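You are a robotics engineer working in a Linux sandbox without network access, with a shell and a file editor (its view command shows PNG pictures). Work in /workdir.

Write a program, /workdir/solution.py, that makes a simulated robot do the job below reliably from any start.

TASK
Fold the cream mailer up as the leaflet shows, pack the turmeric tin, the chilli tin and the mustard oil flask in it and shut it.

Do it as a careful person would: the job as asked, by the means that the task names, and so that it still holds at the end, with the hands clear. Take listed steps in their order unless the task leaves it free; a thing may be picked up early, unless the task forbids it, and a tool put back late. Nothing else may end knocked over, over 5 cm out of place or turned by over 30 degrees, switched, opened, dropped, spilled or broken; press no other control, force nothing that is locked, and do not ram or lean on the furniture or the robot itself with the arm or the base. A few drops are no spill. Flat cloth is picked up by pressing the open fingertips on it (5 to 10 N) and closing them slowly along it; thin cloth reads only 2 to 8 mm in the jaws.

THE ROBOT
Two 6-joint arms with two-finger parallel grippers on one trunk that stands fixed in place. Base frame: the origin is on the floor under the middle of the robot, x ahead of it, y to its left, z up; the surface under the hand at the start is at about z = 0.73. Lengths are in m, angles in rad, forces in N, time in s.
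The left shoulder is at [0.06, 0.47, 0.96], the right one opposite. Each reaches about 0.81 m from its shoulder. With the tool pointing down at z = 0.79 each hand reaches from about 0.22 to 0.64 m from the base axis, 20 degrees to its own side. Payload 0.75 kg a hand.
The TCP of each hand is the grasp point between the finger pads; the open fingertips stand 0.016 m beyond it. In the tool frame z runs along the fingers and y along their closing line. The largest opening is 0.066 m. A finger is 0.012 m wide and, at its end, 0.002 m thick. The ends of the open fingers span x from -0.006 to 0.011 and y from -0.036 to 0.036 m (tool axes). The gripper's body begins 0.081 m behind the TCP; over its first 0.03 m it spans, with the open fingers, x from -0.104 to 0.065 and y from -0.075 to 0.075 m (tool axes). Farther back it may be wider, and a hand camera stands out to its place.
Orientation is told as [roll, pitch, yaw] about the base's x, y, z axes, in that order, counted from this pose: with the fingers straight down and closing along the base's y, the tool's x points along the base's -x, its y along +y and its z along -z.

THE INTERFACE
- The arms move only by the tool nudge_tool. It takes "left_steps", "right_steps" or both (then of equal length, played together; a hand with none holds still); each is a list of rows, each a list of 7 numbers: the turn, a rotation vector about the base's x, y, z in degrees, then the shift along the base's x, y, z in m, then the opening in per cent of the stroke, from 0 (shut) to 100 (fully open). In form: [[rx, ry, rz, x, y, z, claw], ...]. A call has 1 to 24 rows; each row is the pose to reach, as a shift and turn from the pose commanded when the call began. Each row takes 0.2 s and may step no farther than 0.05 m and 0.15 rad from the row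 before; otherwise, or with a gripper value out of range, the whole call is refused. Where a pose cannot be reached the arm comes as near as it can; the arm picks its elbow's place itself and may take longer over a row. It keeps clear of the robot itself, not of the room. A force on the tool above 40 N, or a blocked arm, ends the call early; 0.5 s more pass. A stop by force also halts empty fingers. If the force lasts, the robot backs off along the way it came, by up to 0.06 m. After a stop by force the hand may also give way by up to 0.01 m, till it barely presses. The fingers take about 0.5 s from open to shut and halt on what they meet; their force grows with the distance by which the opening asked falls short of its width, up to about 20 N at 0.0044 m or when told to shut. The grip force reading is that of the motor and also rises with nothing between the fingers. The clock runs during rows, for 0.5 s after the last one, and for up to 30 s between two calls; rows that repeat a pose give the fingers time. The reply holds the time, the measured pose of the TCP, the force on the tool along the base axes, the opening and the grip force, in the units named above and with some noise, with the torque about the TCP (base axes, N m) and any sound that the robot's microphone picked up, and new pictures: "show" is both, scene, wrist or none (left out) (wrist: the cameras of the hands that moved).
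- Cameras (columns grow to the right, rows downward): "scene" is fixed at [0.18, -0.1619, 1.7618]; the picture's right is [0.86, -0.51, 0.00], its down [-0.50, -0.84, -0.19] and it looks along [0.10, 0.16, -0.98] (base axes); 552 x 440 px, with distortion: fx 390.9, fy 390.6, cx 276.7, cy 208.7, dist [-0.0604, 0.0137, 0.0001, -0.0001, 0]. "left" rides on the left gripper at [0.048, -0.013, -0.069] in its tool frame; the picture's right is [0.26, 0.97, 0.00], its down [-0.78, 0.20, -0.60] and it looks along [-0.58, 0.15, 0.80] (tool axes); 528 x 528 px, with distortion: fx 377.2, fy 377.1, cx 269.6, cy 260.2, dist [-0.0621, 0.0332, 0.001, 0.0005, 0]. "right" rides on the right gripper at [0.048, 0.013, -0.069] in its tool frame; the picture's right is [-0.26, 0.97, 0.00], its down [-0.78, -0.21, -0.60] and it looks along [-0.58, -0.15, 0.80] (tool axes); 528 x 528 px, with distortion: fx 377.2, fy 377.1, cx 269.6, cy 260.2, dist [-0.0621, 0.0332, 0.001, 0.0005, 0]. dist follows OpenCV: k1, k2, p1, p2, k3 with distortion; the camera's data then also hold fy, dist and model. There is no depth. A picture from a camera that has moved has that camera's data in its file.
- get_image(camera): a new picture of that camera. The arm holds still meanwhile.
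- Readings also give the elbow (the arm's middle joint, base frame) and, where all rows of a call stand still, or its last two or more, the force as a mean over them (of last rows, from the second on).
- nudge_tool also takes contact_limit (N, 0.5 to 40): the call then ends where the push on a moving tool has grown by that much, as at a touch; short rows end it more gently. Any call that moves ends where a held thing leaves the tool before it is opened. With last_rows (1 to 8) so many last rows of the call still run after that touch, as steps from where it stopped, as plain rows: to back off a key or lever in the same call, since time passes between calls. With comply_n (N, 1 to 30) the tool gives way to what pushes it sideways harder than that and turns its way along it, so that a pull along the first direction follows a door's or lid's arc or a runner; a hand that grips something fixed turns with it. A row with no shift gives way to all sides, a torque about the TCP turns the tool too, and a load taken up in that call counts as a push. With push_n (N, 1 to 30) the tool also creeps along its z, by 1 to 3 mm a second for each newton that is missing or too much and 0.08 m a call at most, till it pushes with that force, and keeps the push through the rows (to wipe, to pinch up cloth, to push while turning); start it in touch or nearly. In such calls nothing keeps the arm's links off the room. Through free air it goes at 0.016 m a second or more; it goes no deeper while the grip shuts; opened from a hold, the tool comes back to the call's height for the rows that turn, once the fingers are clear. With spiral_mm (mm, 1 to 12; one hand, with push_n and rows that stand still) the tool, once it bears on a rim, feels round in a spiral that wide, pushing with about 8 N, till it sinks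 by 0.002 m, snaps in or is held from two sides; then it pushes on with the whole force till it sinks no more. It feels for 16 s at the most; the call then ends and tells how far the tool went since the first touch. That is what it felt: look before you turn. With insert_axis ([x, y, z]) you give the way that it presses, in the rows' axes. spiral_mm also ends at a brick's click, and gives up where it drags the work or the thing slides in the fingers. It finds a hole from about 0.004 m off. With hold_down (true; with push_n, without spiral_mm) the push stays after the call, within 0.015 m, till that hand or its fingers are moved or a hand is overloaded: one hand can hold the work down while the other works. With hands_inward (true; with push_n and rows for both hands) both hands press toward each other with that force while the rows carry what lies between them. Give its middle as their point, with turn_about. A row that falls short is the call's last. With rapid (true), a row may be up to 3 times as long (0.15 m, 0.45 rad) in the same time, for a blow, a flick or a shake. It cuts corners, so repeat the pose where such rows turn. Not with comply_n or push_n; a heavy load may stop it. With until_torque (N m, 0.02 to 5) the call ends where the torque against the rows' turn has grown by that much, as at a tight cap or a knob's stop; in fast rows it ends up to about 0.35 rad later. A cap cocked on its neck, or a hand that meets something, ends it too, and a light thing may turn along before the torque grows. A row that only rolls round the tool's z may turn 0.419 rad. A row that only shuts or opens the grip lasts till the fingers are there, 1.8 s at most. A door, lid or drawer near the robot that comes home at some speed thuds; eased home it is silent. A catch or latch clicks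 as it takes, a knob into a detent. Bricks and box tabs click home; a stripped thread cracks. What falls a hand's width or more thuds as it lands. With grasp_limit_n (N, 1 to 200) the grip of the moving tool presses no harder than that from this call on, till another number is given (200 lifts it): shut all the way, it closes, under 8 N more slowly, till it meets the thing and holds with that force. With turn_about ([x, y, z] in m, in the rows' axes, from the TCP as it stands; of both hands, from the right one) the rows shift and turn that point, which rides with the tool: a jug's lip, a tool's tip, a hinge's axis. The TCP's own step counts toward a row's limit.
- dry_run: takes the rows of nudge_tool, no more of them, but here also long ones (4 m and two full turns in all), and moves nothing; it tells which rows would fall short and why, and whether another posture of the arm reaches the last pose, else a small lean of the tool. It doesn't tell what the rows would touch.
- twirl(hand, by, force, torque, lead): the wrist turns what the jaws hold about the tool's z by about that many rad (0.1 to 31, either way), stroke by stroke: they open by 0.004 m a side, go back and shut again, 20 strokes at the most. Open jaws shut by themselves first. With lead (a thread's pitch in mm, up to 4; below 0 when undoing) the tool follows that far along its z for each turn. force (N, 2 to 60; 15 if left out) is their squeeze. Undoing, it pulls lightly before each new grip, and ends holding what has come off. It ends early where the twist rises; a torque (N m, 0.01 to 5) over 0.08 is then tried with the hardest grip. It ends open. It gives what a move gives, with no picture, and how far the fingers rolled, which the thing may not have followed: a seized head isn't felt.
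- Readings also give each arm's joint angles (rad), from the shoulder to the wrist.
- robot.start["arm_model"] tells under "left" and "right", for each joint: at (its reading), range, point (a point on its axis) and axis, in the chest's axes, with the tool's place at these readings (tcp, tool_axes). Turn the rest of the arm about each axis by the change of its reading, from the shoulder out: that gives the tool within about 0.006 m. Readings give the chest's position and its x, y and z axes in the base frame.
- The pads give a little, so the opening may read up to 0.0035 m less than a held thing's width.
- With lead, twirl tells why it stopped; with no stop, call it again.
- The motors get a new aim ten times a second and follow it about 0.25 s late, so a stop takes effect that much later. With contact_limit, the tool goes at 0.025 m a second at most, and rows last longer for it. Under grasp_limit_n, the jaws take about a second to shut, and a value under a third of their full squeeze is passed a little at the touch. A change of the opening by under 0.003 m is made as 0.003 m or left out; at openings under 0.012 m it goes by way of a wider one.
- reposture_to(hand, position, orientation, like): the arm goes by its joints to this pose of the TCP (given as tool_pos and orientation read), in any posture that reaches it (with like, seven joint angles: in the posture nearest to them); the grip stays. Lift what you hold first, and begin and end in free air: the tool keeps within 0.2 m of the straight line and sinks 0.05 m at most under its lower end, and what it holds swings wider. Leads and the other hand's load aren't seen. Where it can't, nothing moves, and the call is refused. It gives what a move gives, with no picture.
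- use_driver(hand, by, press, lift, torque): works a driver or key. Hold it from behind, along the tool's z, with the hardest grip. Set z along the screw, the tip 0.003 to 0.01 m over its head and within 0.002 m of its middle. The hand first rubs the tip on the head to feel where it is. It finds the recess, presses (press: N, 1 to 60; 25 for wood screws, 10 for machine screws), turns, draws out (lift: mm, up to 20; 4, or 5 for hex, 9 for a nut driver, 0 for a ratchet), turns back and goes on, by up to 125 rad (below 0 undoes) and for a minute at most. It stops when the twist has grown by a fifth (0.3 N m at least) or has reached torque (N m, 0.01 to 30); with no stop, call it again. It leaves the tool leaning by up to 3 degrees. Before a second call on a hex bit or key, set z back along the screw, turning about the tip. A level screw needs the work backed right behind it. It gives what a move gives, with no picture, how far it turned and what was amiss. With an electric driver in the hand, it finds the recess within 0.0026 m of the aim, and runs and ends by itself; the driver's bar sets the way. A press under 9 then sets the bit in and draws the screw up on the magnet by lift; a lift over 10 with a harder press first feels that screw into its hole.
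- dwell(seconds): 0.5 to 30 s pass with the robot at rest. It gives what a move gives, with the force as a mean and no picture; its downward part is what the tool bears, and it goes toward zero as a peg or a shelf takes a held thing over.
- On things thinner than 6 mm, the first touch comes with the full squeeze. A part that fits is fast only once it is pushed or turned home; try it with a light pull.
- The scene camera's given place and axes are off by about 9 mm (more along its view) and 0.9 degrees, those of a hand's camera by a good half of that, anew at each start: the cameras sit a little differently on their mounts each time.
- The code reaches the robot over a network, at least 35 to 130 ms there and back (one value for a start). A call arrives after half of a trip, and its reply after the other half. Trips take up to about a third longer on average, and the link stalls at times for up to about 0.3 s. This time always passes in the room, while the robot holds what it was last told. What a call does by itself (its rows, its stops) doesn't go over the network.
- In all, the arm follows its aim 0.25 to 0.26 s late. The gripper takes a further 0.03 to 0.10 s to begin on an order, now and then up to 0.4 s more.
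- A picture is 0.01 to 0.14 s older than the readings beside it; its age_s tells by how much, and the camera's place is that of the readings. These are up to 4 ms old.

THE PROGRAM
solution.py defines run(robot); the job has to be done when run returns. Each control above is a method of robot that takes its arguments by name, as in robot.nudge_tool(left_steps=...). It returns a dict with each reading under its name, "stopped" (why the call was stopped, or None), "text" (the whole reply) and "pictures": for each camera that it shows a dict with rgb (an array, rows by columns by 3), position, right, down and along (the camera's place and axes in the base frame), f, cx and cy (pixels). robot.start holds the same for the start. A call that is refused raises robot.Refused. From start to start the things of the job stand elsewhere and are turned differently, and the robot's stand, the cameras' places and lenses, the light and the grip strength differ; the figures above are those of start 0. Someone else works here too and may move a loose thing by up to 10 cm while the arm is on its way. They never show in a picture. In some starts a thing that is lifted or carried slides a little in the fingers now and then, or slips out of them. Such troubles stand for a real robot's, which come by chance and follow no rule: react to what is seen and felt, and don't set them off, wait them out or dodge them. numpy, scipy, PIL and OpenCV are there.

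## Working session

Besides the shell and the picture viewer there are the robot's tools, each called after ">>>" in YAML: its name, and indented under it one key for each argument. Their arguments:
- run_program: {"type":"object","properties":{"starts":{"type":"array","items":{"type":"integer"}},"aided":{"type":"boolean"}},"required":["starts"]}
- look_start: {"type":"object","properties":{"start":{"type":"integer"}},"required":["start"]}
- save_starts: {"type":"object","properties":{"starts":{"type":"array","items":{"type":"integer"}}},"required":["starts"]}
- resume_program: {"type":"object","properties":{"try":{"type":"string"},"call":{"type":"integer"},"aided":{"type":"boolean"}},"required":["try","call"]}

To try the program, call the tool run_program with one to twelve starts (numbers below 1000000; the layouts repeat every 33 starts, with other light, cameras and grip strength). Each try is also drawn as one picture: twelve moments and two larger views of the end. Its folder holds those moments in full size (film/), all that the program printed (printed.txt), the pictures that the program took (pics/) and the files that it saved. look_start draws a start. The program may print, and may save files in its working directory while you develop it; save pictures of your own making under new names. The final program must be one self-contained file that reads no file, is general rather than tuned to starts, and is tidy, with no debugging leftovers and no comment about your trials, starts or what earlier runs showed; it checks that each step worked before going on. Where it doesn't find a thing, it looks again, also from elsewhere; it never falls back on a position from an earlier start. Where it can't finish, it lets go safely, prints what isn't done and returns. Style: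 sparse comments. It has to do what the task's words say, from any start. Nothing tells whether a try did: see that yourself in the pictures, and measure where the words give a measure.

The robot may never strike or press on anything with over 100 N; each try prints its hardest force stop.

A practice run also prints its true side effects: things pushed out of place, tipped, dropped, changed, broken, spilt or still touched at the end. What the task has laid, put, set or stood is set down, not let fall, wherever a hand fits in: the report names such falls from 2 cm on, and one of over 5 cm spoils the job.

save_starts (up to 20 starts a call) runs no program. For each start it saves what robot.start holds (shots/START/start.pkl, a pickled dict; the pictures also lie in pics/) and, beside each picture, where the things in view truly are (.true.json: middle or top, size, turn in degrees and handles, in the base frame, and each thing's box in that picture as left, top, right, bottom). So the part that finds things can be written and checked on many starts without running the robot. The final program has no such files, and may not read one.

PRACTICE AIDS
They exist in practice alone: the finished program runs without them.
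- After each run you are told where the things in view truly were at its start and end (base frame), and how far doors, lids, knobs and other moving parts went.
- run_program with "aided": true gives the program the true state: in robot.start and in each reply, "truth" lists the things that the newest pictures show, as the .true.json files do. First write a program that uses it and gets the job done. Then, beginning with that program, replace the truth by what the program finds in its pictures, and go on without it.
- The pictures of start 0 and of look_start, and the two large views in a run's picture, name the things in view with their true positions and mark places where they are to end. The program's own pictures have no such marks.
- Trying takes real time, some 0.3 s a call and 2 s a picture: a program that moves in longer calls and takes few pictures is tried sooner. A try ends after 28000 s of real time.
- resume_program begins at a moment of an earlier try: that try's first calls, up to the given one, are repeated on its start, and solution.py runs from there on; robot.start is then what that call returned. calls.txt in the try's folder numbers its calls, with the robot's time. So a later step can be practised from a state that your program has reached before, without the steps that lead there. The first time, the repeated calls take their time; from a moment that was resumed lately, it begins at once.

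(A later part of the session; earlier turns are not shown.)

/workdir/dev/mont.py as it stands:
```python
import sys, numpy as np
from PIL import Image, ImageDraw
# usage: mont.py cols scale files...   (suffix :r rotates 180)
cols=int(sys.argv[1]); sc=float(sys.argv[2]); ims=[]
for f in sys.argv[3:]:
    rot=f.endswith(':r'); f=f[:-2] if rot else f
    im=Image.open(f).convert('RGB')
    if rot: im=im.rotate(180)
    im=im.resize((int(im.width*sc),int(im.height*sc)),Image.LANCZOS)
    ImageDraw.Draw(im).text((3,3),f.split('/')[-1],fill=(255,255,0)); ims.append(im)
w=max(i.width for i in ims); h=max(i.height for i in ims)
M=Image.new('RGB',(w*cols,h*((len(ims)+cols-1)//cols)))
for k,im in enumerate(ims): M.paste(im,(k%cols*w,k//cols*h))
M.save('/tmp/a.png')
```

View /tmp/a.png

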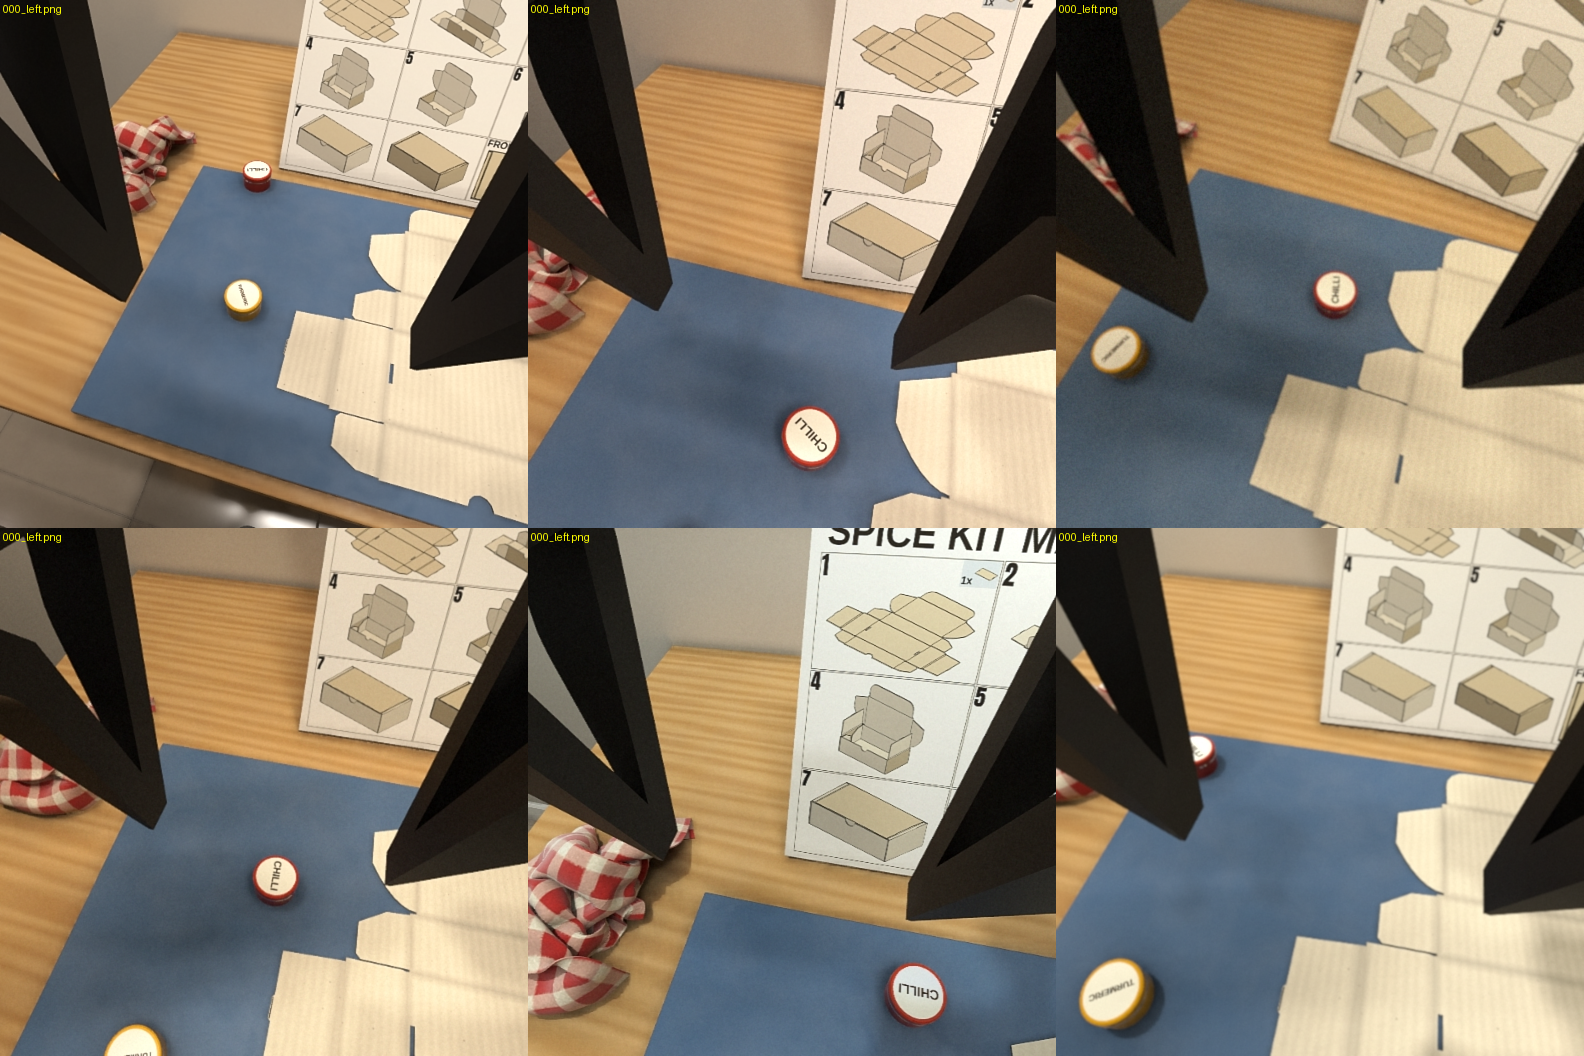

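View /tmp/b.png

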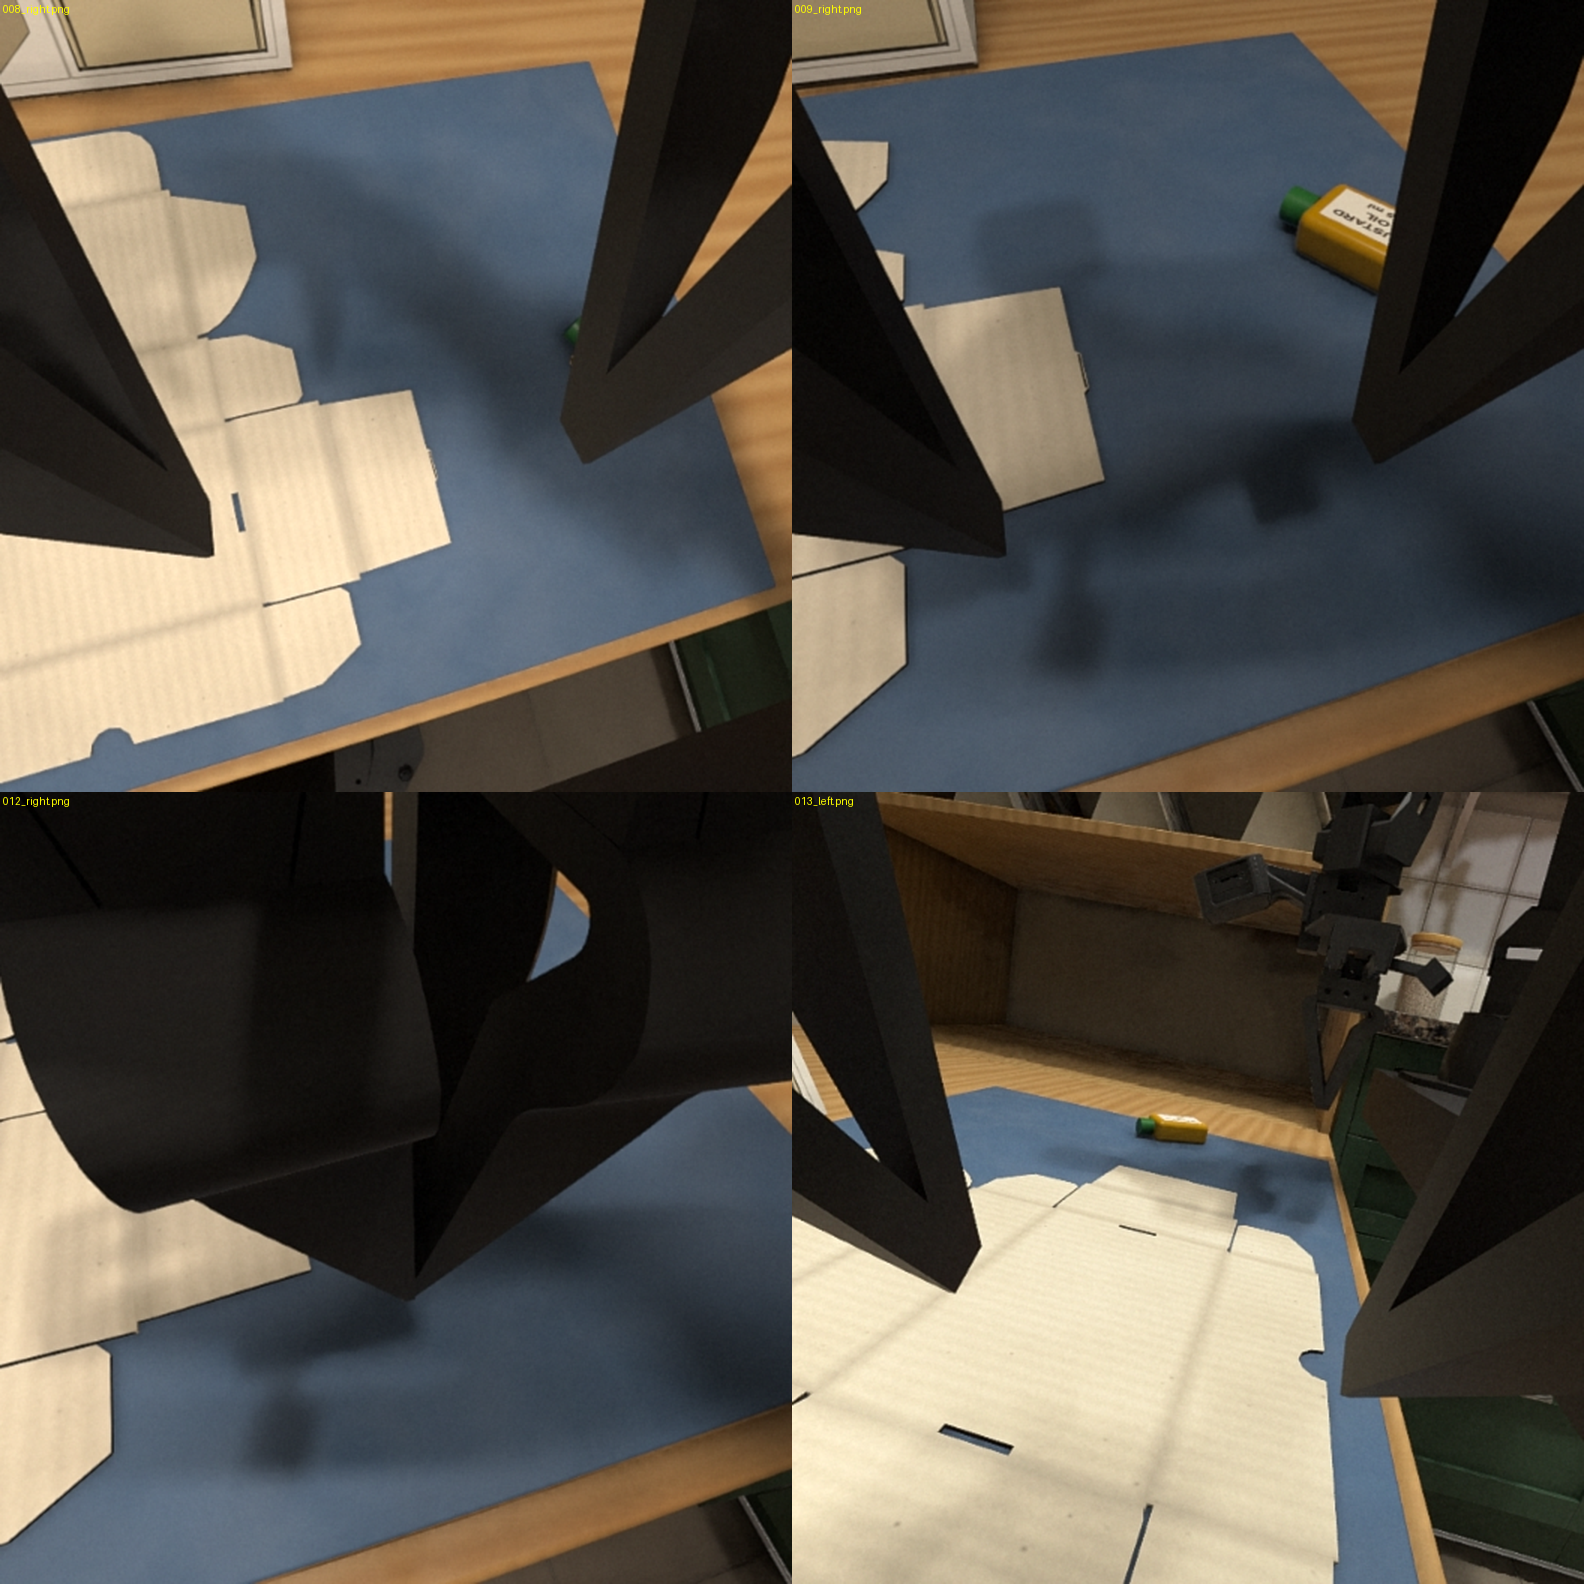

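```bash
cd /workdir; cat > dev/kin0.py <<'EOF'
import pickle, numpy as np
from scipy.spatial.transform import Rotation as Rot
def fk(model,q):
    R=np.eye(3);t=np.zeros(3);P=[];A=[]
    for i in range(7):
        a=np.array(model['axis'][i],float);p=np.array(model['point'][i],float)
        P.append(R@p+t);A.append(R@a)
        if np.linalg.norm(a)<.5: continue
        Ri=Rot.from_rotvec(a/np.linalg.norm(a)*(q[i]-model['at'][i])).as_matrix()
        t=t+R@(p-Ri@p);R=R@Ri
    return R@np.array(model['tcp'])+t,R@np.array(model['tool_axes']).T,P,A
np.set_printoptions(precision=4,suppress=True)
for st in [0,5,9]:
  s=pickle.load(open(f'shots/{st}/start.pkl','rb'))
  for h in ['left','right']:
    p,R,P,A=fk(s['arm_model'][h],np.zeros(7))
    print(h,p,R.T.ravel());print(np.hstack([P,A]))
L=pickle.load(open('runs/003_start0/log.pkl','rb'))
s=pickle.load(open(f'shots/0/start.pkl','rb'))
for r in L:
    p,R,P,A=fk(s['arm_model']['right'],r['right_joint angles'])
    print(p+[0,0,.96]-r['right_tool_pos'])
    if 'right' in r['pictures']:
        c=r['pictures']['right'];Rt=Rot.from_euler('xyz',r['right_orientation']).as_matrix()@np.diag([-1,1,-1])
        print('   ',Rt.T@(c['position']-r['right_tool_pos']),Rt.T@c['along'],c['age_s'])
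EOF
python3 dev/kin0.py;  python3 dev/mont.py 3 1 shots/{22,15,29,31,13,14}/pics/000_scene.png; python3 -c "import numba" ; python3 -c "import matplotlib"; which gcc g++ cc
```

```text
left [0.1195 0.47   0.7996] [ 1.     -0.0008  0.0006  0.0008  1.      0.     -0.0006 -0.      1.    ]
[[ 0.06    0.47   -0.048   0.      0.     -1.    ]
 [ 0.06    0.47    0.     -0.      1.      0.    ]
 [ 0.06    0.47    0.      0.      0.      0.    ]
 [ 0.1196  0.47    0.3    -0.      1.      0.    ]
 [ 0.1196  0.47    0.4999 -0.0001  0.0001 -1.    ]
 [ 0.1196  0.47    0.5999 -0.      1.      0.    ]
 [ 0.1195  0.47    0.7047 -0.0002  0.     -1.    ]]
right [ 0.1194 -0.47    0.7998] [ 1.      0.0008  0.0008 -0.0008  1.     -0.0001 -0.0008  0.0001  1.    ]
[[ 0.06   -0.47   -0.0481  0.      0.      1.    ]
 [ 0.06   -0.47    0.      0.      1.      0.    ]
 [ 0.06   -0.47    0.      0.      0.      0.    ]
 [ 0.1195 -0.47    0.3     0.      1.      0.    ]
 [ 0.1195 -0.47    0.5     0.      0.      1.    ]
 [ 0.1195 -0.47    0.6    -0.      1.     -0.0001]
 [ 0.1195 -0.4699  0.7048  0.      0.0001  1.    ]]
left [0.1195 0.47   0.7997] [ 1.     -0.0008  0.0008  0.0008  1.      0.     -0.0008 -0.      1.    ]
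[[ 0.06    0.47   -0.048   0.      0.     -1.    ]
 [ 0.06    0.47    0.     -0.0001  1.0001  0.    ]
 [ 0.06    0.47    0.      0.      0.      0.    ]
 [ 0.1196  0.47    0.3    -0.0001  1.0001  0.    ]
 [ 0.1196  0.47    0.5    -0.0001 -0.     -1.    ]
 [ 0.1196  0.47    0.5999 -0.0001  1.      0.    ]
 [ 0.1195  0.47    0.7046  0.      0.     -1.    ]]
right [ 0.1193 -0.47    0.7998] [ 1.      0.0009  0.001  -0.0009  1.      0.0001 -0.001  -0.      1.    ]
[[ 0.06   -0.47   -0.0481  0.      0.      1.    ]
 [ 0.06   -0.47    0.     -0.      1.      0.    ]
 [ 0.06   -0.47    0.      0.      0.      0.    ]
 [ 0.1195 -0.47    0.3    -0.      1.     -0.    ]
 [ 0.1195 -0.4701  0.5    -0.0002 -0.0001  1.    ]
 [ 0.1194 -0.47    0.6    -0.      1.      0.    ]
 [ 0.1195 -0.47    0.7048 -0.0002 -0.      1.    ]]
left [0.1194 0.4699 0.7997] [ 1.     -0.0006  0.0007  0.0005  1.      0.     -0.0007 -0.      1.    ]
[[ 0.06    0.47   -0.048   0.      0.     -1.    ]
 [ 0.06    0.47    0.     -0.      1.      0.    ]
 [ 0.06    0.47    0.      0.      0.      0.    ]
 [ 0.1196  0.4699  0.3    -0.      1.      0.    ]
 [ 0.1196  0.47    0.5    -0.      0.     -1.    ]
 [ 0.1196  0.47    0.6    -0.0001  1.     -0.    ]
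 [ 0.1196  0.47    0.7048 -0.0001  0.     -1.    ]]
right [ 0.1194 -0.47    0.7998] [ 1.      0.0009  0.0007 -0.0009  1.     -0.0001 -0.0008  0.0001  1.    ]
[[ 0.06   -0.47   -0.0481  0.      0.      1.    ]
 [ 0.06   -0.47    0.     -0.0001  1.      0.    ]
 [ 0.06   -0.47    0.      0.      0.      0.    ]
 [ 0.1195 -0.47    0.3    -0.0001  1.     -0.    ]
 [ 0.1195 -0.47    0.5    -0.0001 -0.      1.    ]
 [ 0.1195 -0.47    0.6     0.      1.     -0.0001]
 [ 0.1194 -0.47    0.7048  0.      0.0001  1.    ]]
[-0.0002  0.0001 -0.0001]
    [ 0.0488  0.0132 -0.0692] [-0.5768 -0.1532  0.8023] 0.048
[ 0.0002 -0.0002  0.0002]
    [ 0.0484  0.0134 -0.0696] [-0.5768 -0.153   0.8024] 0.033
[-0.0003  0.0001 -0.0002]
    [ 0.0488  0.0129 -0.0696] [-0.5756 -0.153   0.8032] 0.035
[-0.0005 -0.0001 -0.0002]
    [ 0.0488  0.013  -0.0696] [-0.576  -0.1532  0.803 ] 0.019
[0.0004 0.0002 0.0003]
    [ 0.0489  0.0129 -0.0696] [-0.5768 -0.1531  0.8025] 0.025
[ 0.0003 -0.0008  0.    ]
    [ 0.0488  0.013  -0.0694] [-0.5768 -0.1522  0.8026] 0.021
[-0.0003 -0.0001  0.0003]
    [ 0.0487  0.0127 -0.0689] [-0.5768 -0.1532  0.8024] 0.051
[ 0.     -0.0002 -0.0001]
    [ 0.0487  0.0131 -0.0695] [-0.5767 -0.1522  0.8027] 0.037
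[ 0.0003 -0.     -0.0003]
    [ 0.0486  0.013  -0.0692] [-0.5758 -0.1531  0.8031] 0.032
[ 0.0004 -0.     -0.0003]
    [ 0.0485  0.0129 -0.0692] [-0.5759 -0.1529  0.8031] 0.027
[ 0.0002 -0.0004 -0.0002]Traceback (most recent call last):
  File "<string>", line 1, in <module>
    import numba
ModuleNotFoundError: No module named 'numba'
Traceback (most recent call last):
  File "<string>", line 1, in <module>
    import matplotlib
ModuleNotFoundError: No module named 'matplotlib'
which: no gcc in (/usr/local/sbin:/usr/local/bin:/usr/sbin:/usr/bin:/sbin:/bin)
which: no g++ in (/usr/local/sbin:/usr/local/bin:/usr/sbin:/usr/bin:/sbin:/bin)
which: no cc in (/usr/local/sbin:/usr/local/bin:/usr/sbin:/usr/bin:/sbin:/bin)
```

View /tmp/a.png

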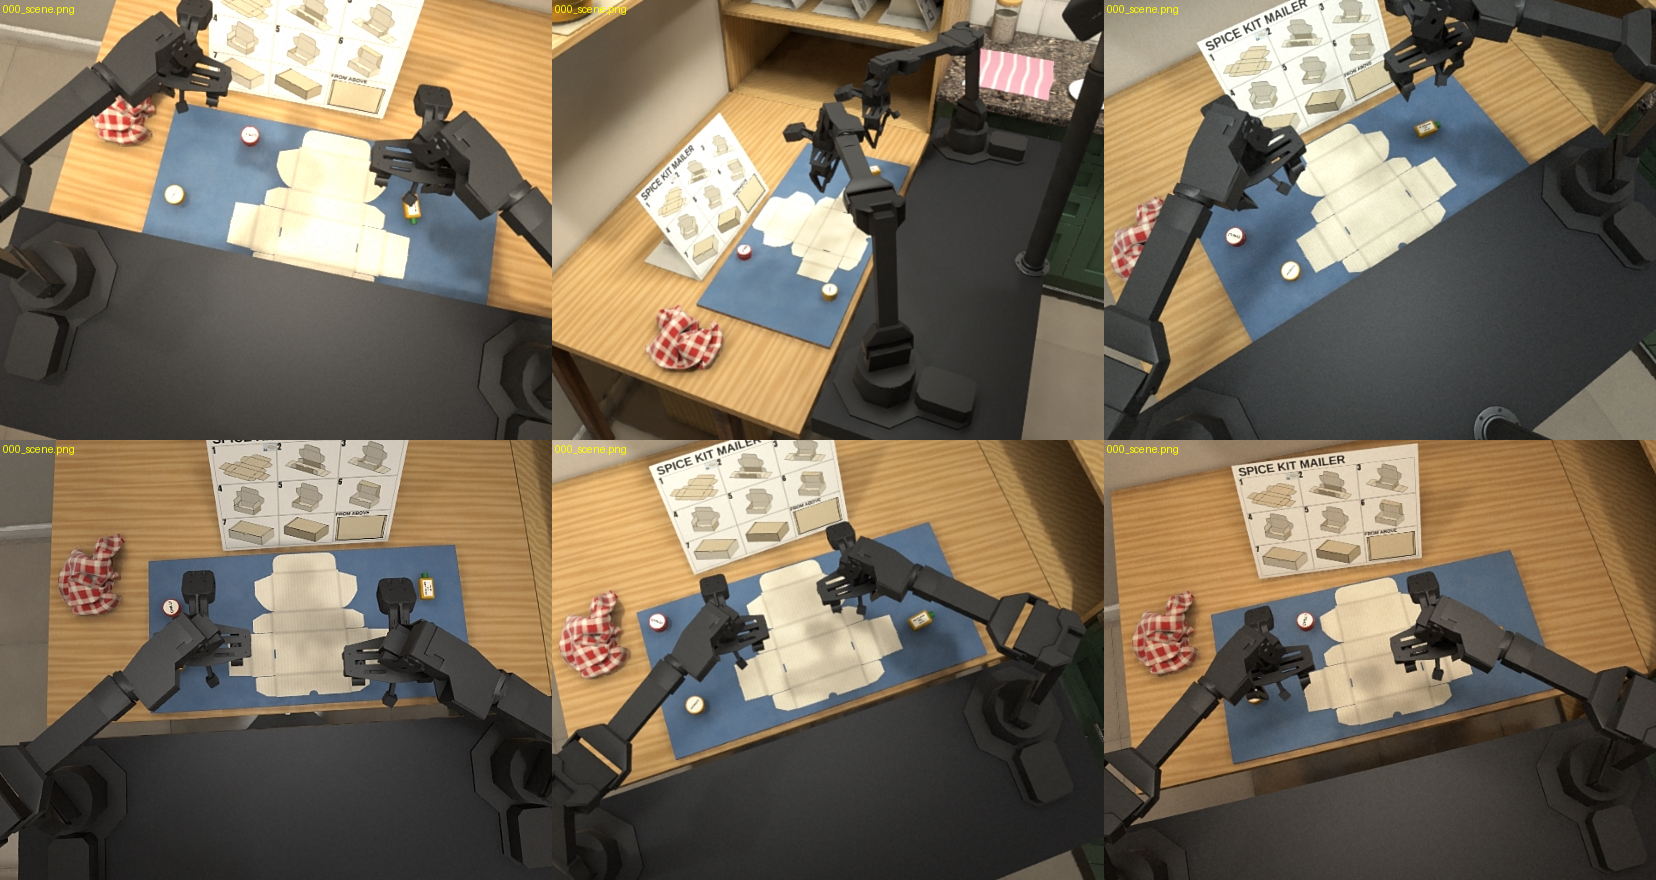

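```bash
cd /workdir; cat > dev/base0.py <<'EOF'
import numpy as np, cv2, pickle, time, os, re
from scipy.spatial.transform import Rotation as Rot
np.set_printoptions(precision=4, suppress=True, linewidth=160)
R0 = np.diag([-1., 1., -1.])
SIDE = {'left': 1, 'right': -1}
def Rx(a): c, s = np.cos(a), np.sin(a); return np.array([[1, 0, 0], [0, c, -s], [0, s, c]])
def Ry(a): c, s = np.cos(a), np.sin(a); return np.array([[c, 0, s], [0, 1, 0], [-s, 0, c]])
def Rz(a): c, s = np.cos(a), np.sin(a); return np.array([[c, -s, 0], [s, c, 0], [0, 0, 1]])
D = np.pi / 180
LO = np.array([-3.054, -1.815, 0.035, -3.054, -1.833, -3.054]); HI = np.array([3.054, 1.222, 3.107, 3.054, 2.199, 3.054])
def fk(h, q):
    s = -SIDE[h]
    A = Rz(s * q[0]) @ Ry(q[1]); B = A @ Ry(q[2]); R = B @ Rz(s * q[3]) @ Ry(q[4]) @ Rz(s * q[5])
    e = np.array([0.06, 0.47 * SIDE[h], 0.96]) + A @ [0.0595, 0, 0.3]
    w = e + B[:, 2] * 0.3
    return w + R[:, 2] * 0.1998, R, e, w
def ik(h, p, R):
    s = -SIDE[h]
    w = np.array(p) - R[:, 2] * 0.1998 - [0.06, 0.47 * SIDE[h], 0.96]
    a = np.arctan2(w[1], w[0]); r = np.hypot(w[0], w[1]); d = np.linalg.norm(w); L = np.hypot(0.0595, 0.3); b = np.arctan2(0.0595, 0.3)
    c = (d * d - L * L - 0.09) / (2 * L * 0.3)
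    if abs(c) > 1: return None
    e = np.arccos(c); q1 = np.arctan2(r, w[2]) - np.arctan2(0.3 * np.sin(e), L + 0.3 * c) - b; q2 = e + b
    M = (Rz(a) @ Ry(q1 + q2)).T @ R
    q4 = np.arccos(np.clip(M[2, 2], -1, 1)); q3 = np.arctan2(M[1, 2], M[0, 2]); q5 = np.arctan2(M[2, 1], -M[2, 0])
    return np.array([s * a, q1, q2, s * q3, q4, s * q5])
def joints(r, h):
    return np.array(r[h + '_joint angles'], float)[[0, 1, 3, 4, 5, 6]]
def rpy(r=0, p=0, y=0):
    return Rot.from_euler('xyz', [r, p, y], degrees=True).as_matrix() @ R0
def tilt(az, t, spin=0):
    """fingers lean by t degrees toward the azimuth az, after a spin about the vertical"""
    return Rz(az * D) @ Ry(-t * D) @ Rz((spin - az) * D) @ R0
def read_pose(r, h):
    return np.array(r[h + '_tool_pos'], float), Rot.from_euler('xyz', r[h + '_orientation']).as_matrix() @ R0
class Bot:
    def __init__(s, robot):
        s.robot = robot; s.r = robot.start
        s.cmd = {h: read_pose(s.r, h) for h in ('left', 'right')}
        s.claw = {h: min(100, s.r[h + '_finger_gap'] / 0.066 * 100) for h in ('left', 'right')}
        s.log = [s.r]; s.cmds = [dict(s.cmd)]
    def go(s, left=None, right=None, step=0.03, show=None, hold=0, **kw):
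        T = {h: t for h, t in (('left', left), ('right', right)) if t is not None}
        n = 1
        for h, (p, R, c) in T.items():
            q = ik(h, p, R)
            if q is None or (q < LO).any() or (q > HI).any():
                print('unreachable', h, p, q); return s.r
            p0, Ra = s.cmd[h]
            n = max(n, int(np.ceil(np.linalg.norm(np.array(p) - p0) / step)), int(np.ceil(Rot.from_matrix(R @ Ra.T).magnitude() / 0.12)))
        start = dict(s.cmd)
        k = 0; N = n + hold
        while k < N:
            m = min(24, N - k); args = {}; new = {}
            for h, (p, R, c) in T.items():
                p0, Ra = start[h]; rv = Rot.from_matrix(R @ Ra.T).as_rotvec(); rows = []
                for i in range(k + 1, k + m + 1):
                    i = min(i, n)
                    pi = p0 + (np.array(p) - p0) * i / n; Ri = Rot.from_rotvec(rv * i / n).as_matrix() @ Ra
                    rows.append([*np.degrees(Rot.from_matrix(Ri @ s.cmd[h][1].T).as_rotvec()), *(pi - s.cmd[h][0]), c])
                args[h + '_steps'] = [[float(v) for v in r] for r in rows]; new[h] = (pi, Ri); s.claw[h] = c
            k += m
            if show and k >= N: args['show'] = show
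            s.r = s.robot.nudge_tool(**args, **kw)
            s.cmd.update(new)
            s.log.append(s.r); s.cmds.append(dict(s.cmd))
            odd = [l for l in s.r['text'].split('\n') if not re.match(r'(left_|right_|chest|t:|left joints|right joints)', l)]
            if odd: print('NOTE', len(s.log) - 1, odd)
            if s.r['stopped']:
                print('STOP', s.r['stopped']); break
        return s.r
    def save(s):
        pickle.dump((s.log, s.cmds), open('log.pkl', 'wb'))
EOF
cat > dev/e2.py <<'EOF'
def cam_pose(h, target, R, dist):
    cp = np.array([0.0487, -0.013 * SIDE[h], -0.0694]); al = np.array([-0.5, 0.09 * SIDE[h], 0.86])
    al /= np.linalg.norm(al)
    return np.array(target) - R @ (cp + al * dist)
def views(h, c):
    s = SIDE[h]; out = []
    for (dx, dy, az, t, spin, d) in [(0.0, 0.05, 0, -20, 0, .3), (0.0, .13, 0, -30, 0, .22), (0.09, .08, 0, -10, 0, .24), (0.16, .06, 0, 0, 0, .24), (-0.06, 0.06, 0, -30, 0, .2),
                                     (0.02, 0.0, -50, 10, -50, .3), (0.02, 0.1, -50, 0, -50, .18), (0.0, 0.0, -90, 25, -90, .24), (0.02, 0.06, -90, 0, -90, .24),
                                     (0.02, 0.08, -90, 30, 0, .22), (0.05, 0.0, -90, 40, 0, .22), (0.0, 0.08, -50, 30, 45, .25), (0.03, 0.05, -50, 30, 90, .28),(0.12, 0.02, -50, 35, 100, .28), (0.0, 0.12, -50, 15, 100, .2),
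                                     (0.0, 0.10, -50, 0, 45, .2), (0.0, 0.05, 0, -20, 0, .3)]:
        R = tilt(az * s, t, spin * s); p = cam_pose(h, c + [dx, dy * s, 0], R, d); out.append((p, R))
    return out
def run(robot):
    b = Bot(robot)
    c = np.array([t for t in robot.start['truth'] if t['name'] == 'cream mailer'][0]['centre'])
    park = {h: ([0.30, 0.38 * SIDE[h], 0.98], rpy(), 100) for h in SIDE}
    b.go(**park, show='scene')
    for h in SIDE:
        for p, R in views(h, c):
            b.go(**{h: (p, R, 100)}, hold=2, show='wrist')
        for cl in [75, 50, 25, 0]:
            b.go(**{h: (p, R, cl)}, hold=3, show='wrist')
        b.go(**{h: park[h]})
    b.save()
EOF
cat dev/base0.py dev/e2.py > solution.py; python3 -c "
exec(open('solution.py').read())
for h in SIDE:
    for p,R in views(h,np.array([.348,-.02,.743])): print(p,ik(h,p,R), None if ik(h,p,R) is None else np.abs(fk(h,ik(h,p,R))[1]-R).max()+np.abs(fk(h,ik(h,p,R))[0]-p).max())
"
```

```text
[0.3173 0.016  0.9552] [0.9487 0.8169 0.6838 0.2924 1.8386 0.9984] 1.6653345369377348e-16
[0.3548 0.1032 0.8777] [0.7488 0.7663 1.089  0.3495 1.6795 0.7172] 2.220446049250313e-16
[0.3915 0.0514 0.8906] [0.8521 0.8104 0.8817 0.1311 1.565  0.8438] 4.641080052225616e-16
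[0.4366 0.0314 0.8802] [ 0.8614  0.9464  0.648  -0.      1.5472  0.8614] 1.7073150708373308e-16
[0.2949 0.035  0.8577] [0.9149 0.8322 1.0336 0.4078 1.6108 0.8616] 3.3306690738754696e-16
[0.2719 0.0727 0.9114] [ 1.098   0.2891  1.702  -0.0467  0.9808  0.248 ] 2.7755575615628914e-16
[0.3389 0.1096 0.8286] [ 0.9121  0.5277  1.6091 -0.      1.0049  0.0394] 4.1121546379965533e-16
[0.3394 0.1027 0.8372] [ 0.7915  0.3946  1.8874  0.5445  0.6106 -1.1908] 2.220446049250313e-16
[0.3594 0.1114 0.8802] [ 0.8751  0.4807  1.4959 -0.      1.1649 -0.6957] 1.5852869714122293e-16
[0.3066 0.1141 0.8504] [0.8042 0.2791 2.0607 0.7505 0.5335 0.199 ] 1.8408648344181595e-16
[0.3366 0.0519 0.8393] [ 0.8085  0.4594  1.8873  1.1086  0.5189 -0.1107] 3.3306690738754696e-16
[0.2524 0.0567 0.8774] [ 1.207   0.2308  2.0173 -0.4087  0.4256  2.3261] 2.7755575615628914e-16
[0.3283 0.0123 0.9306] [ 1.0791  0.343   1.6351 -0.1688  0.6561  2.7572] 2.7755575615628914e-16
[ 0.4227 -0.0007  0.9326] [ 0.9242  0.5012  1.4034 -0.0503  0.6274  2.701 ] 2.7755575615628914e-16
[0.3437 0.0718 0.8545] [ 0.961   0.4431  1.6825 -0.0333  0.7554  2.7275] 3.885780586188048e-16
[0.3152 0.0401 0.8458] [ 1.0351  0.6331  1.3531 -0.      1.1554  1.8205] 2.983724378680108e-16
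[0.3173 0.016  0.9552] [0.9487 0.8169 0.6838 0.2924 1.8386 0.9984] 1.6653345369377348e-16
[ 0.3173 -0.056   0.9552] [0.9044 0.6429 0.9995 0.2751 1.7149 0.9145] 4.440892098500626e-16
[ 0.3548 -0.1432  0.8777] [0.6916 0.6681 1.2708 0.3249 1.6185 0.6381] 1.942890293094024e-16
[ 0.3915 -0.0914  0.8906] [0.8021 0.679  1.123  0.1259 1.4624 0.7808] 1.3877787807814457e-16
[ 0.4366 -0.0714  0.8802] [0.8139 0.7777 0.9671 0.     1.3967 0.8139] 2.636779683484747e-16
[ 0.2949 -0.075   0.8577] [0.8678 0.7144 1.2566 0.3917 1.5311 0.7798] 2.7755575615628914e-16
[ 0.2719 -0.1127  0.9114] [ 1.0502  0.1852  1.8551 -0.0383  0.9298  0.1978] 2.7755575615628914e-16
[ 0.3389 -0.1496  0.8286] [ 0.8544  0.4438  1.7581  0.      0.9397 -0.0182] 1.942890293094024e-16
[ 0.3394 -0.1427  0.8372] [ 0.7155  0.3271  2.0039  0.6004  0.5999 -1.3208] 3.319788559547861e-16
[ 0.3594 -0.1514  0.8802] [ 0.8164  0.3902  1.6465  0.      1.1049 -0.7544] 1.3877787807814457e-16
[ 0.3066 -0.1541  0.8504] [0.7194 0.2114 2.1702 0.8103 0.5458 0.0592] 2.287544639710999e-16
[ 0.3366 -0.0919  0.8393] [ 0.7343  0.3951  2.0069  1.1772  0.543  -0.2521] 1.6653345369377348e-16
[ 0.2524 -0.0967  0.8774] [ 1.163   0.1331  2.1631 -0.4091  0.3681  2.2956] 6.522560269672795e-16
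[ 0.3283 -0.0523  0.9306] [ 1.0316  0.2396  1.7929 -0.1415  0.5956  2.6988] 2.7755575615628914e-16
[ 0.4227 -0.0393  0.9326] [0.8704 0.4017 1.5683 0.0024 0.5607 2.6141] 2.7755575615628914e-16
[ 0.3437 -0.1118  0.8545] [ 0.9044  0.3555  1.8302 -0.0128  0.6942  2.6585] 5.551115123125783e-16
[ 0.3152 -0.0801  0.8458] [0.9913 0.5281 1.5416 0.     1.0719 1.7767] 3.3306690738754696e-16
[ 0.3173 -0.056   0.9552] [0.9044 0.6429 0.9995 0.2751 1.7149 0.9145] 4.440892098500626e-16
```

>>> run_program:
  starts: [0,8,16]
  aided: true

```text
start 0: the program ran to its end; ended at 97 s after 45 calls; force stops 0; side effects: none; picture: runs/004_start0/film.png
truly, at the start (base frame, m): cream mailer middle [0.348, -0.02, 0.743], turned -90.0 degrees; turmeric tin middle [0.337, 0.279, 0.755], turned 24.0 degrees; cream mailer inside top [0.352, -0.02, 0.744], turned -90.0 degrees; chilli tin middle [0.468, 0.283, 0.755], turned 62.0 degrees; mustard oil flask middle [0.382, -0.343, 0.752], turned 34.0 degrees; cream mailer left inner wall middle [0.348, 0.153, 0.743], turned to -0.0 degrees (shut 90.0, open 0.0); cream mailer left wall top middle [0.348, 0.125, 0.743], turned to -0.0 degrees (shut 90.0, open 0.0); cream mailer left outer wall middle [0.348, 0.097, 0.743], turned to 0.0 degrees (shut 90.0, open 0.0); cream mailer right outer wall middle [0.348, -0.137, 0.743], turned to 0.0 degrees (shut 90.0, open 0.0); cream mailer left front ear middle [0.273, 0.09, 0.743], turned to -0.0 degrees (shut 90.0, open 0.0); cream mailer right wall top middle [0.348, -0.165, 0.743], turned to -0.0 degrees (shut 90.0, open 0.0); cream mailer right front ear middle [0.273, -0.13, 0.743], turned to -0.0 degrees (shut 90.0, open 0.0); cream mailer right inner wall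 middle [0.348, -0.193, 0.743], turned to -0.0 degrees (shut 90.0, open 0.0); cream mailer right back ear middle [0.423, -0.13, 0.743], turned to 0.0 degrees (shut 90.0, open 0.0); cream mailer left back ear middle [0.423, 0.09, 0.743], turned to 0.0 degrees (shut 90.0, open 0.0); cream mailer front wall middle [0.271, -0.02, 0.743], turned to 0.0 degrees (shut 90.0, open 0.0)
truly, at the end (base frame, m): cream mailer middle [0.348, -0.02, 0.743], turned -90.0 degrees; turmeric tin middle [0.337, 0.279, 0.755], turned 24.0 degrees; cream mailer inside top [0.352, -0.02, 0.744], turned -90.0 degrees; chilli tin middle [0.468, 0.283, 0.755], turned 62.0 degrees; mustard oil flask middle [0.382, -0.343, 0.752], turned 34.0 degrees; cream mailer right inner wall middle [0.348, -0.193, 0.743], turned to -0.0 degrees (shut 90.0, open 0.0); cream mailer right wall top middle [0.348, -0.165, 0.743], turned to -0.0 degrees (shut 90.0, open 0.0); cream mailer left inner wall middle [0.348, 0.153, 0.743], turned to -0.0 degrees (shut 90.0, open 0.0); cream mailer right outer wall middle [0.348, -0.137, 0.743], turned to 0.0 degrees (shut 90.0, open 0.0); cream mailer right front ear middle [0.273, -0.13, 0.743], turned to -0.0 degrees (shut 90.0, open 0.0); cream mailer left wall top middle [0.348, 0.125, 0.743], turned to -0.0 degrees (shut 90.0, open 0.0); cream mailer right back ear middle [0.423, -0.13, 0.743], turned to 0.0 degrees (shut 90.0, open 0.0); red towel middle [0.571, 0.478, 0.755], its own corners [[0.664, 0.406, 0.731], [0.557, 0.498, 0.731], [0.521, 0.412, 0.731], [0.652, 0.522, 0.731]], 21% lying open; cream mailer left outer wall middle [0.348, 0.097, 0.743], turned to 0.0 degrees (shut 90.0, open 0.0); cream mailer left front ear middle [0.273, 0.09, 0.743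], turned to -0.0 degrees (shut 90.0, open 0.0); cream mailer left back ear middle [0.423, 0.09, 0.743], turned to 0.0 degrees (shut 90.0, open 0.0)
truly, parts that move: cream mailer left inner wall turns from 90 (shut) to 0 (open) degrees: -0 at the start, -0 to -0 on the way, -0 at the end; cream mailer left wall top turns from 90 (shut) to 0 (open) degrees: -0 at the start, -0 to -0 on the way, -0 at the end; cream mailer left outer wall turns from 90 (shut) to 0 (open) degrees: 0 at the start, 0 to 0 on the way, 0 at the end; cream mailer right outer wall turns from 90 (shut) to 0 (open) degrees: 0 at the start, 0 to 0 on the way, 0 at the end; cream mailer left front ear turns from 90 (shut) to 0 (open) degrees: -0 at the start, -0 to -0 on the way, -0 at the end; cream mailer right wall top turns from 90 (shut) to 0 (open) degrees: -0 at the start, -0 to -0 on the way, -0 at the end; cream mailer right front ear turns from 90 (shut) to 0 (open) degrees: -0 at the start, -0 to -0 on the way, -0 at the end; cream mailer right inner wall turns from 90 (shut) to 0 (open) degrees: -0 at the start, -0 to -0 on the way, -0 at the end

start 8: the program ran to its end; ended at 84 s after 37 calls; force stops 0; side effects: none; picture: runs/004_start8/film.png
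truly, at the start (base frame, m): cream mailer middle [0.348, -0.07, 0.743], turned -90.0 degrees; turmeric tin middle [0.346, 0.185, 0.755], turned -146.0 degrees; cream mailer inside top [0.352, -0.07, 0.744], turned -90.0 degrees; chilli tin middle [0.49, 0.113, 0.755], turned -152.0 degrees; mustard oil flask middle [0.388, -0.37, 0.752], turned -95.0 degrees; cream mailer right inner wall middle [0.348, -0.243, 0.743], turned to -0.0 degrees (shut 90.0, open 0.0); cream mailer left inner wall middle [0.348, 0.103, 0.743], turned to -0.0 degrees (shut 90.0, open 0.0); cream mailer left wall top middle [0.348, 0.075, 0.743], turned to -0.0 degrees (shut 90.0, open 0.0); cream mailer right wall top middle [0.348, -0.215, 0.743], turned to -0.0 degrees (shut 90.0, open 0.0); cream mailer right back ear middle [0.423, -0.18, 0.743], turned to 0.0 degrees (shut 90.0, open 0.0); cream mailer left outer wall middle [0.348, 0.047, 0.743], turned to 0.0 degrees (shut 90.0, open 0.0); cream mailer right outer wall middle [0.348, -0.187, 0.743], turned to 0.0 degrees (shut 90.0, open 0.0); cream mailer left front ear middle [0.273, 0.04, 0.743], turned to -0.0 degrees (shut 90.0, open 0.0); cream mailer right lid wing middle [0.502, -0.172, 0.743], turned to 0.0 degrees (shut 90.0, open 0.0); cream mailer left back ear middle [0.423, 0.04, 0.743], turned to 0.0 degrees (shut 90.0, open 0.0); cream mailer right front ear middle [0.273, -0.18, 0.743], turned to -0.0 degrees (shut 90.0, open 0.0)
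truly, at the end (base frame, m): cream mailer middle [0.348, -0.07, 0.743], turned -90.0 degrees; turmeric tin middle [0.346, 0.185, 0.755], turned -146.0 degrees; cream mailer inside top [0.352, -0.07, 0.744], turned -90.0 degrees; chilli tin middle [0.49, 0.113, 0.755], turned -152.0 degrees; mustard oil flask middle [0.388, -0.37, 0.752], turned -95.0 degrees; cream mailer right inner wall middle [0.348, -0.243, 0.743], turned to -0.0 degrees (shut 90.0, open 0.0); cream mailer right wall top middle [0.348, -0.215, 0.743], turned to -0.0 degrees (shut 90.0, open 0.0); cream mailer right outer wall middle [0.348, -0.187, 0.743], turned to 0.0 degrees (shut 90.0, open 0.0); cream mailer right front ear middle [0.273, -0.18, 0.743], turned to -0.0 degrees (shut 90.0, open 0.0); cream mailer right back ear middle [0.423, -0.18, 0.743], turned to 0.0 degrees (shut 90.0, open 0.0); red towel middle [0.571, 0.428, 0.755], its own corners [[0.664, 0.356, 0.731], [0.557, 0.448, 0.731], [0.521, 0.362, 0.731], [0.652, 0.472, 0.731]], 21% lying open; cream mailer left inner wall middle [0.348, 0.103, 0.743], turned to -0.0 degrees (shut 90.0, open 0.0); cream mailer right lid wing middle [0.502, -0.172, 0.743], turned to 0.0 degrees (shut 90.0, open 0.0); cream mailer front wall middle [0.271, -0.07, 0.743], turned to 0.0 degrees (shut 90.0, open 0.0); cream mailer left wall top middle [0.348, 0.075, 0.743], turned to -0.0 degrees (shut 90.0, open 0.0); cream mailer back wall middle [0.425, -0.07, 0.743], turned to -0.0 degrees (shut 90.0, open 0.0)
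truly, parts that move: cream mailer right inner wall turns from 90 (shut) to 0 (open) degrees: -0 at the start, -0 to -0 on the way, -0 at the end; cream mailer left inner wall turns from 90 (shut) to 0 (open) degrees: -0 at the start, -0 to -0 on the way, -0 at the end; cream mailer left wall top turns from 90 (shut) to 0 (open) degrees: -0 at the start, -0 to -0 on the way, -0 at the end; cream mailer right wall top turns from 90 (shut) to 0 (open) degrees: -0 at the start, -0 to -0 on the way, -0 at the end; cream mailer right back ear turns from 90 (shut) to 0 (open) degrees: 0 at the start, 0 to 0 on the way, 0 at the end; cream mailer left outer wall turns from 90 (shut) to 0 (open) degrees: 0 at the start, 0 to 0 on the way, 0 at the end; cream mailer right outer wall turns from 90 (shut) to 0 (open) degrees: 0 at the start, 0 to 0 on the way, 0 at the end; cream mailer left front ear turns from 90 (shut) to 0 (open) degrees: -0 at the start, -0 to -0 on the way, -0 at the end
unreachable left [ 0.3173 -0.034   0.9552] None
unreachable left [0.3915 0.0014 0.8906] None
unreachable left [ 0.4366 -0.0186  0.8802] None
unreachable left [ 0.3173 -0.034   0.9552] None
unreachable left [ 0.3173 -0.034   0.9552] None
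unreachable left [ 0.3173 -0.034   0.9552] None
unreachable left [ 0.3173 -0.034   0.9552] None
unreachable left [ 0.3173 -0.034   0.9552] None

start 16: the program ran to its end; ended at 99 s after 45 calls; force stops 0; side effects: none; picture: runs/004_start16/film.png
truly, at the start (base frame, m): cream mailer middle [0.348, -0.02, 0.743], turned -90.0 degrees; turmeric tin middle [0.355, 0.231, 0.755], turned 172.0 degrees; cream mailer inside top [0.352, -0.02, 0.744], turned -90.0 degrees; chilli tin middle [0.569, 0.162, 0.755], turned 125.0 degrees; mustard oil flask middle [0.35, -0.264, 0.752], turned -26.0 degrees; cream mailer right inner wall middle [0.348, -0.193, 0.743], turned to -0.0 degrees (shut 90.0, open 0.0); cream mailer right wall top middle [0.348, -0.165, 0.743], turned to -0.0 degrees (shut 90.0, open 0.0); cream mailer right outer wall middle [0.348, -0.137, 0.743], turned to 0.0 degrees (shut 90.0, open 0.0); cream mailer right back ear middle [0.423, -0.13, 0.743], turned to 0.0 degrees (shut 90.0, open 0.0); cream mailer right front ear middle [0.273, -0.13, 0.743], turned to -0.0 degrees (shut 90.0, open 0.0); cream mailer right lid wing middle [0.502, -0.122, 0.743], turned to 0.0 degrees (shut 90.0, open 0.0); cream mailer left inner wall middle [0.348, 0.153, 0.743], turned to -0.0 degrees (shut 90.0, open 0.0); cream mailer left wall top middle [0.348, 0.125, 0.743], turned to -0.0 degrees (shut 90.0, open 0.0); cream mailer left outer wall middle [0.348, 0.097, 0.743], turned to 0.0 degrees (shut 90.0, open 0.0); cream mailer left front ear middle [0.273, 0.09, 0.743], turned to -0.0 degrees (shut 90.0, open 0.0); cream mailer back wall middle [0.425, -0.02, 0.743], turned to -0.0 degrees (shut 90.0, open 0.0)
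truly, at the end (base frame, m): cream mailer middle [0.348, -0.02, 0.743], turned -90.0 degrees; turmeric tin middle [0.355, 0.231, 0.755], turned 172.0 degrees; cream mailer inside top [0.352, -0.02, 0.744], turned -90.0 degrees; chilli tin middle [0.569, 0.162, 0.755], turned 125.0 degrees; mustard oil flask middle [0.35, -0.264, 0.752], turned -26.0 degrees; cream mailer right inner wall middle [0.348, -0.193, 0.743], turned to -0.0 degrees (shut 90.0, open 0.0); cream mailer right wall top middle [0.348, -0.165, 0.743], turned to -0.0 degrees (shut 90.0, open 0.0); cream mailer left inner wall middle [0.348, 0.153, 0.743], turned to -0.0 degrees (shut 90.0, open 0.0); cream mailer right outer wall middle [0.348, -0.137, 0.743], turned to 0.0 degrees (shut 90.0, open 0.0); cream mailer right front ear middle [0.273, -0.13, 0.743], turned to -0.0 degrees (shut 90.0, open 0.0); cream mailer left wall top middle [0.348, 0.125, 0.743], turned to -0.0 degrees (shut 90.0, open 0.0); cream mailer right back ear middle [0.423, -0.13, 0.743], turned to 0.0 degrees (shut 90.0, open 0.0); red towel middle [0.571, 0.478, 0.755], its own corners [[0.664, 0.406, 0.731], [0.557, 0.498, 0.731], [0.521, 0.412, 0.731], [0.652, 0.522, 0.731]], 21% lying open; cream mailer left outer wall middle [0.348, 0.097, 0.743], turned to 0.0 degrees (shut 90.0, open 0.0); cream mailer left front ear middle [0.273, 0.09, 0.743], turned to -0.0 degrees (shut 90.0, open 0.0); cream mailer left back ear middle [0.423, 0.09, 0.743], turned to 0.0 degrees (shut 90.0, open 0.0)
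truly, parts that move: cream mailer right inner wall turns from 90 (shut) to 0 (open) degrees: -0 at the start, -0 to -0 on the way, -0 at the end; cream mailer right wall top turns from 90 (shut) to 0 (open) degrees: -0 at the start, -0 to -0 on the way, -0 at the end; cream mailer right outer wall turns from 90 (shut) to 0 (open) degrees: 0 at the start, 0 to 0 on the way, 0 at the end; cream mailer right back ear turns from 90 (shut) to 0 (open) degrees: 0 at the start, 0 to 0 on the way, 0 at the end; cream mailer right front ear turns from 90 (shut) to 0 (open) degrees: -0 at the start, -0 to -0 on the way, -0 at the end; cream mailer right lid wing turns from 90 (shut) to 0 (open) degrees: 0 at the start, 0 to 0 on the way, 0 at the end; cream mailer left inner wall turns from 90 (shut) to 0 (open) degrees: -0 at the start, -0 to -0 on the way, -0 at the end; cream mailer left wall top turns from 90 (shut) to 0 (open) degrees: -0 at the start, -0 to -0 on the way, -0 at the end
```

```bash
cd /workdir; cat > dev/vis0.py <<'EOF'
def project(cam, P, pose=None):
    c, R = pose if pose is not None else campose(cam)
    X = (np.asarray(P, float) - c) @ R
    z = np.maximum(X[..., 2], 1e-4); x = X[..., 0] / z; y = X[..., 1] / z
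    k1, k2, p1, p2, k3 = cam['dist']; r2 = np.minimum(x * x + y * y, 2.0); g = 1 + r2 * (k1 + r2 * (k2 + r2 * k3))
    return np.stack([cam['f'] * (x * g + 2 * p1 * x * y + p2 * (r2 + 2 * x * x)) + cam['cx'], cam['fy'] * (y * g + p1 * (r2 + 2 * y * y) + 2 * p2 * x * y) + cam['cy']], -1)
def campose(cam):
    u, _, vt = np.linalg.svd(np.array([cam['right'], cam['down'], cam['along']], float).T)
    return np.array(cam['position'], float), u @ vt
def rays(cam, uv):
    K = np.array([[cam['f'], 0, cam['cx']], [0, cam['fy'], cam['cy']], [0, 0, 1.]])
    n = cv2.undistortPoints(np.array(uv, float).reshape(-1, 1, 2), K, np.array(cam['dist'], float)).reshape(-1, 2)
    return np.c_[n, np.ones(len(n))]
def rectify(cam, c, pose=None, res=0.0005, xr=(-0.13, 0.27), yr=(-0.22, 0.22), z=0.744):
    xs = np.arange(xr[1], xr[0], -res); ys = np.arange(yr[1], yr[0], -res)
    P = np.stack([*np.meshgrid(xs + c[0], ys + c[1], indexing='ij'), np.full((len(xs), len(ys)), z)], -1)
    uv = project(cam, P, pose).astype(np.float32)
    return cv2.remap(cam['rgb'], uv[..., 0], uv[..., 1], cv2.INTER_CUBIC)
EOF
python3 -c "
exec(open('dev/base0.py').read());exec(open('dev/vis0.py').read())
from PIL import Image
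L,C=pickle.load(open('runs/004_start16/log.pkl','rb'))
ims=[r['pictures'][h]['rgb'][::-1,::-1] for r in L[2:] for h in SIDE if h in r['pictures']]
ims=[cv2.resize(i,(264,264),interpolation=cv2.INTER_AREA) for i in ims]
Image.fromarray(np.vstack([np.hstack(ims[i*7:i*7+7]) for i in range(3)])).save('/tmp/b.png')
Image.fromarray(np.hstack([rectify(L[2]['pictures']['left'],[.348,-.02]),rectify(L[1]['pictures']['scene'],[.348,-.02])])).save('/tmp/a.png')
"
```

```text
(no output)
```

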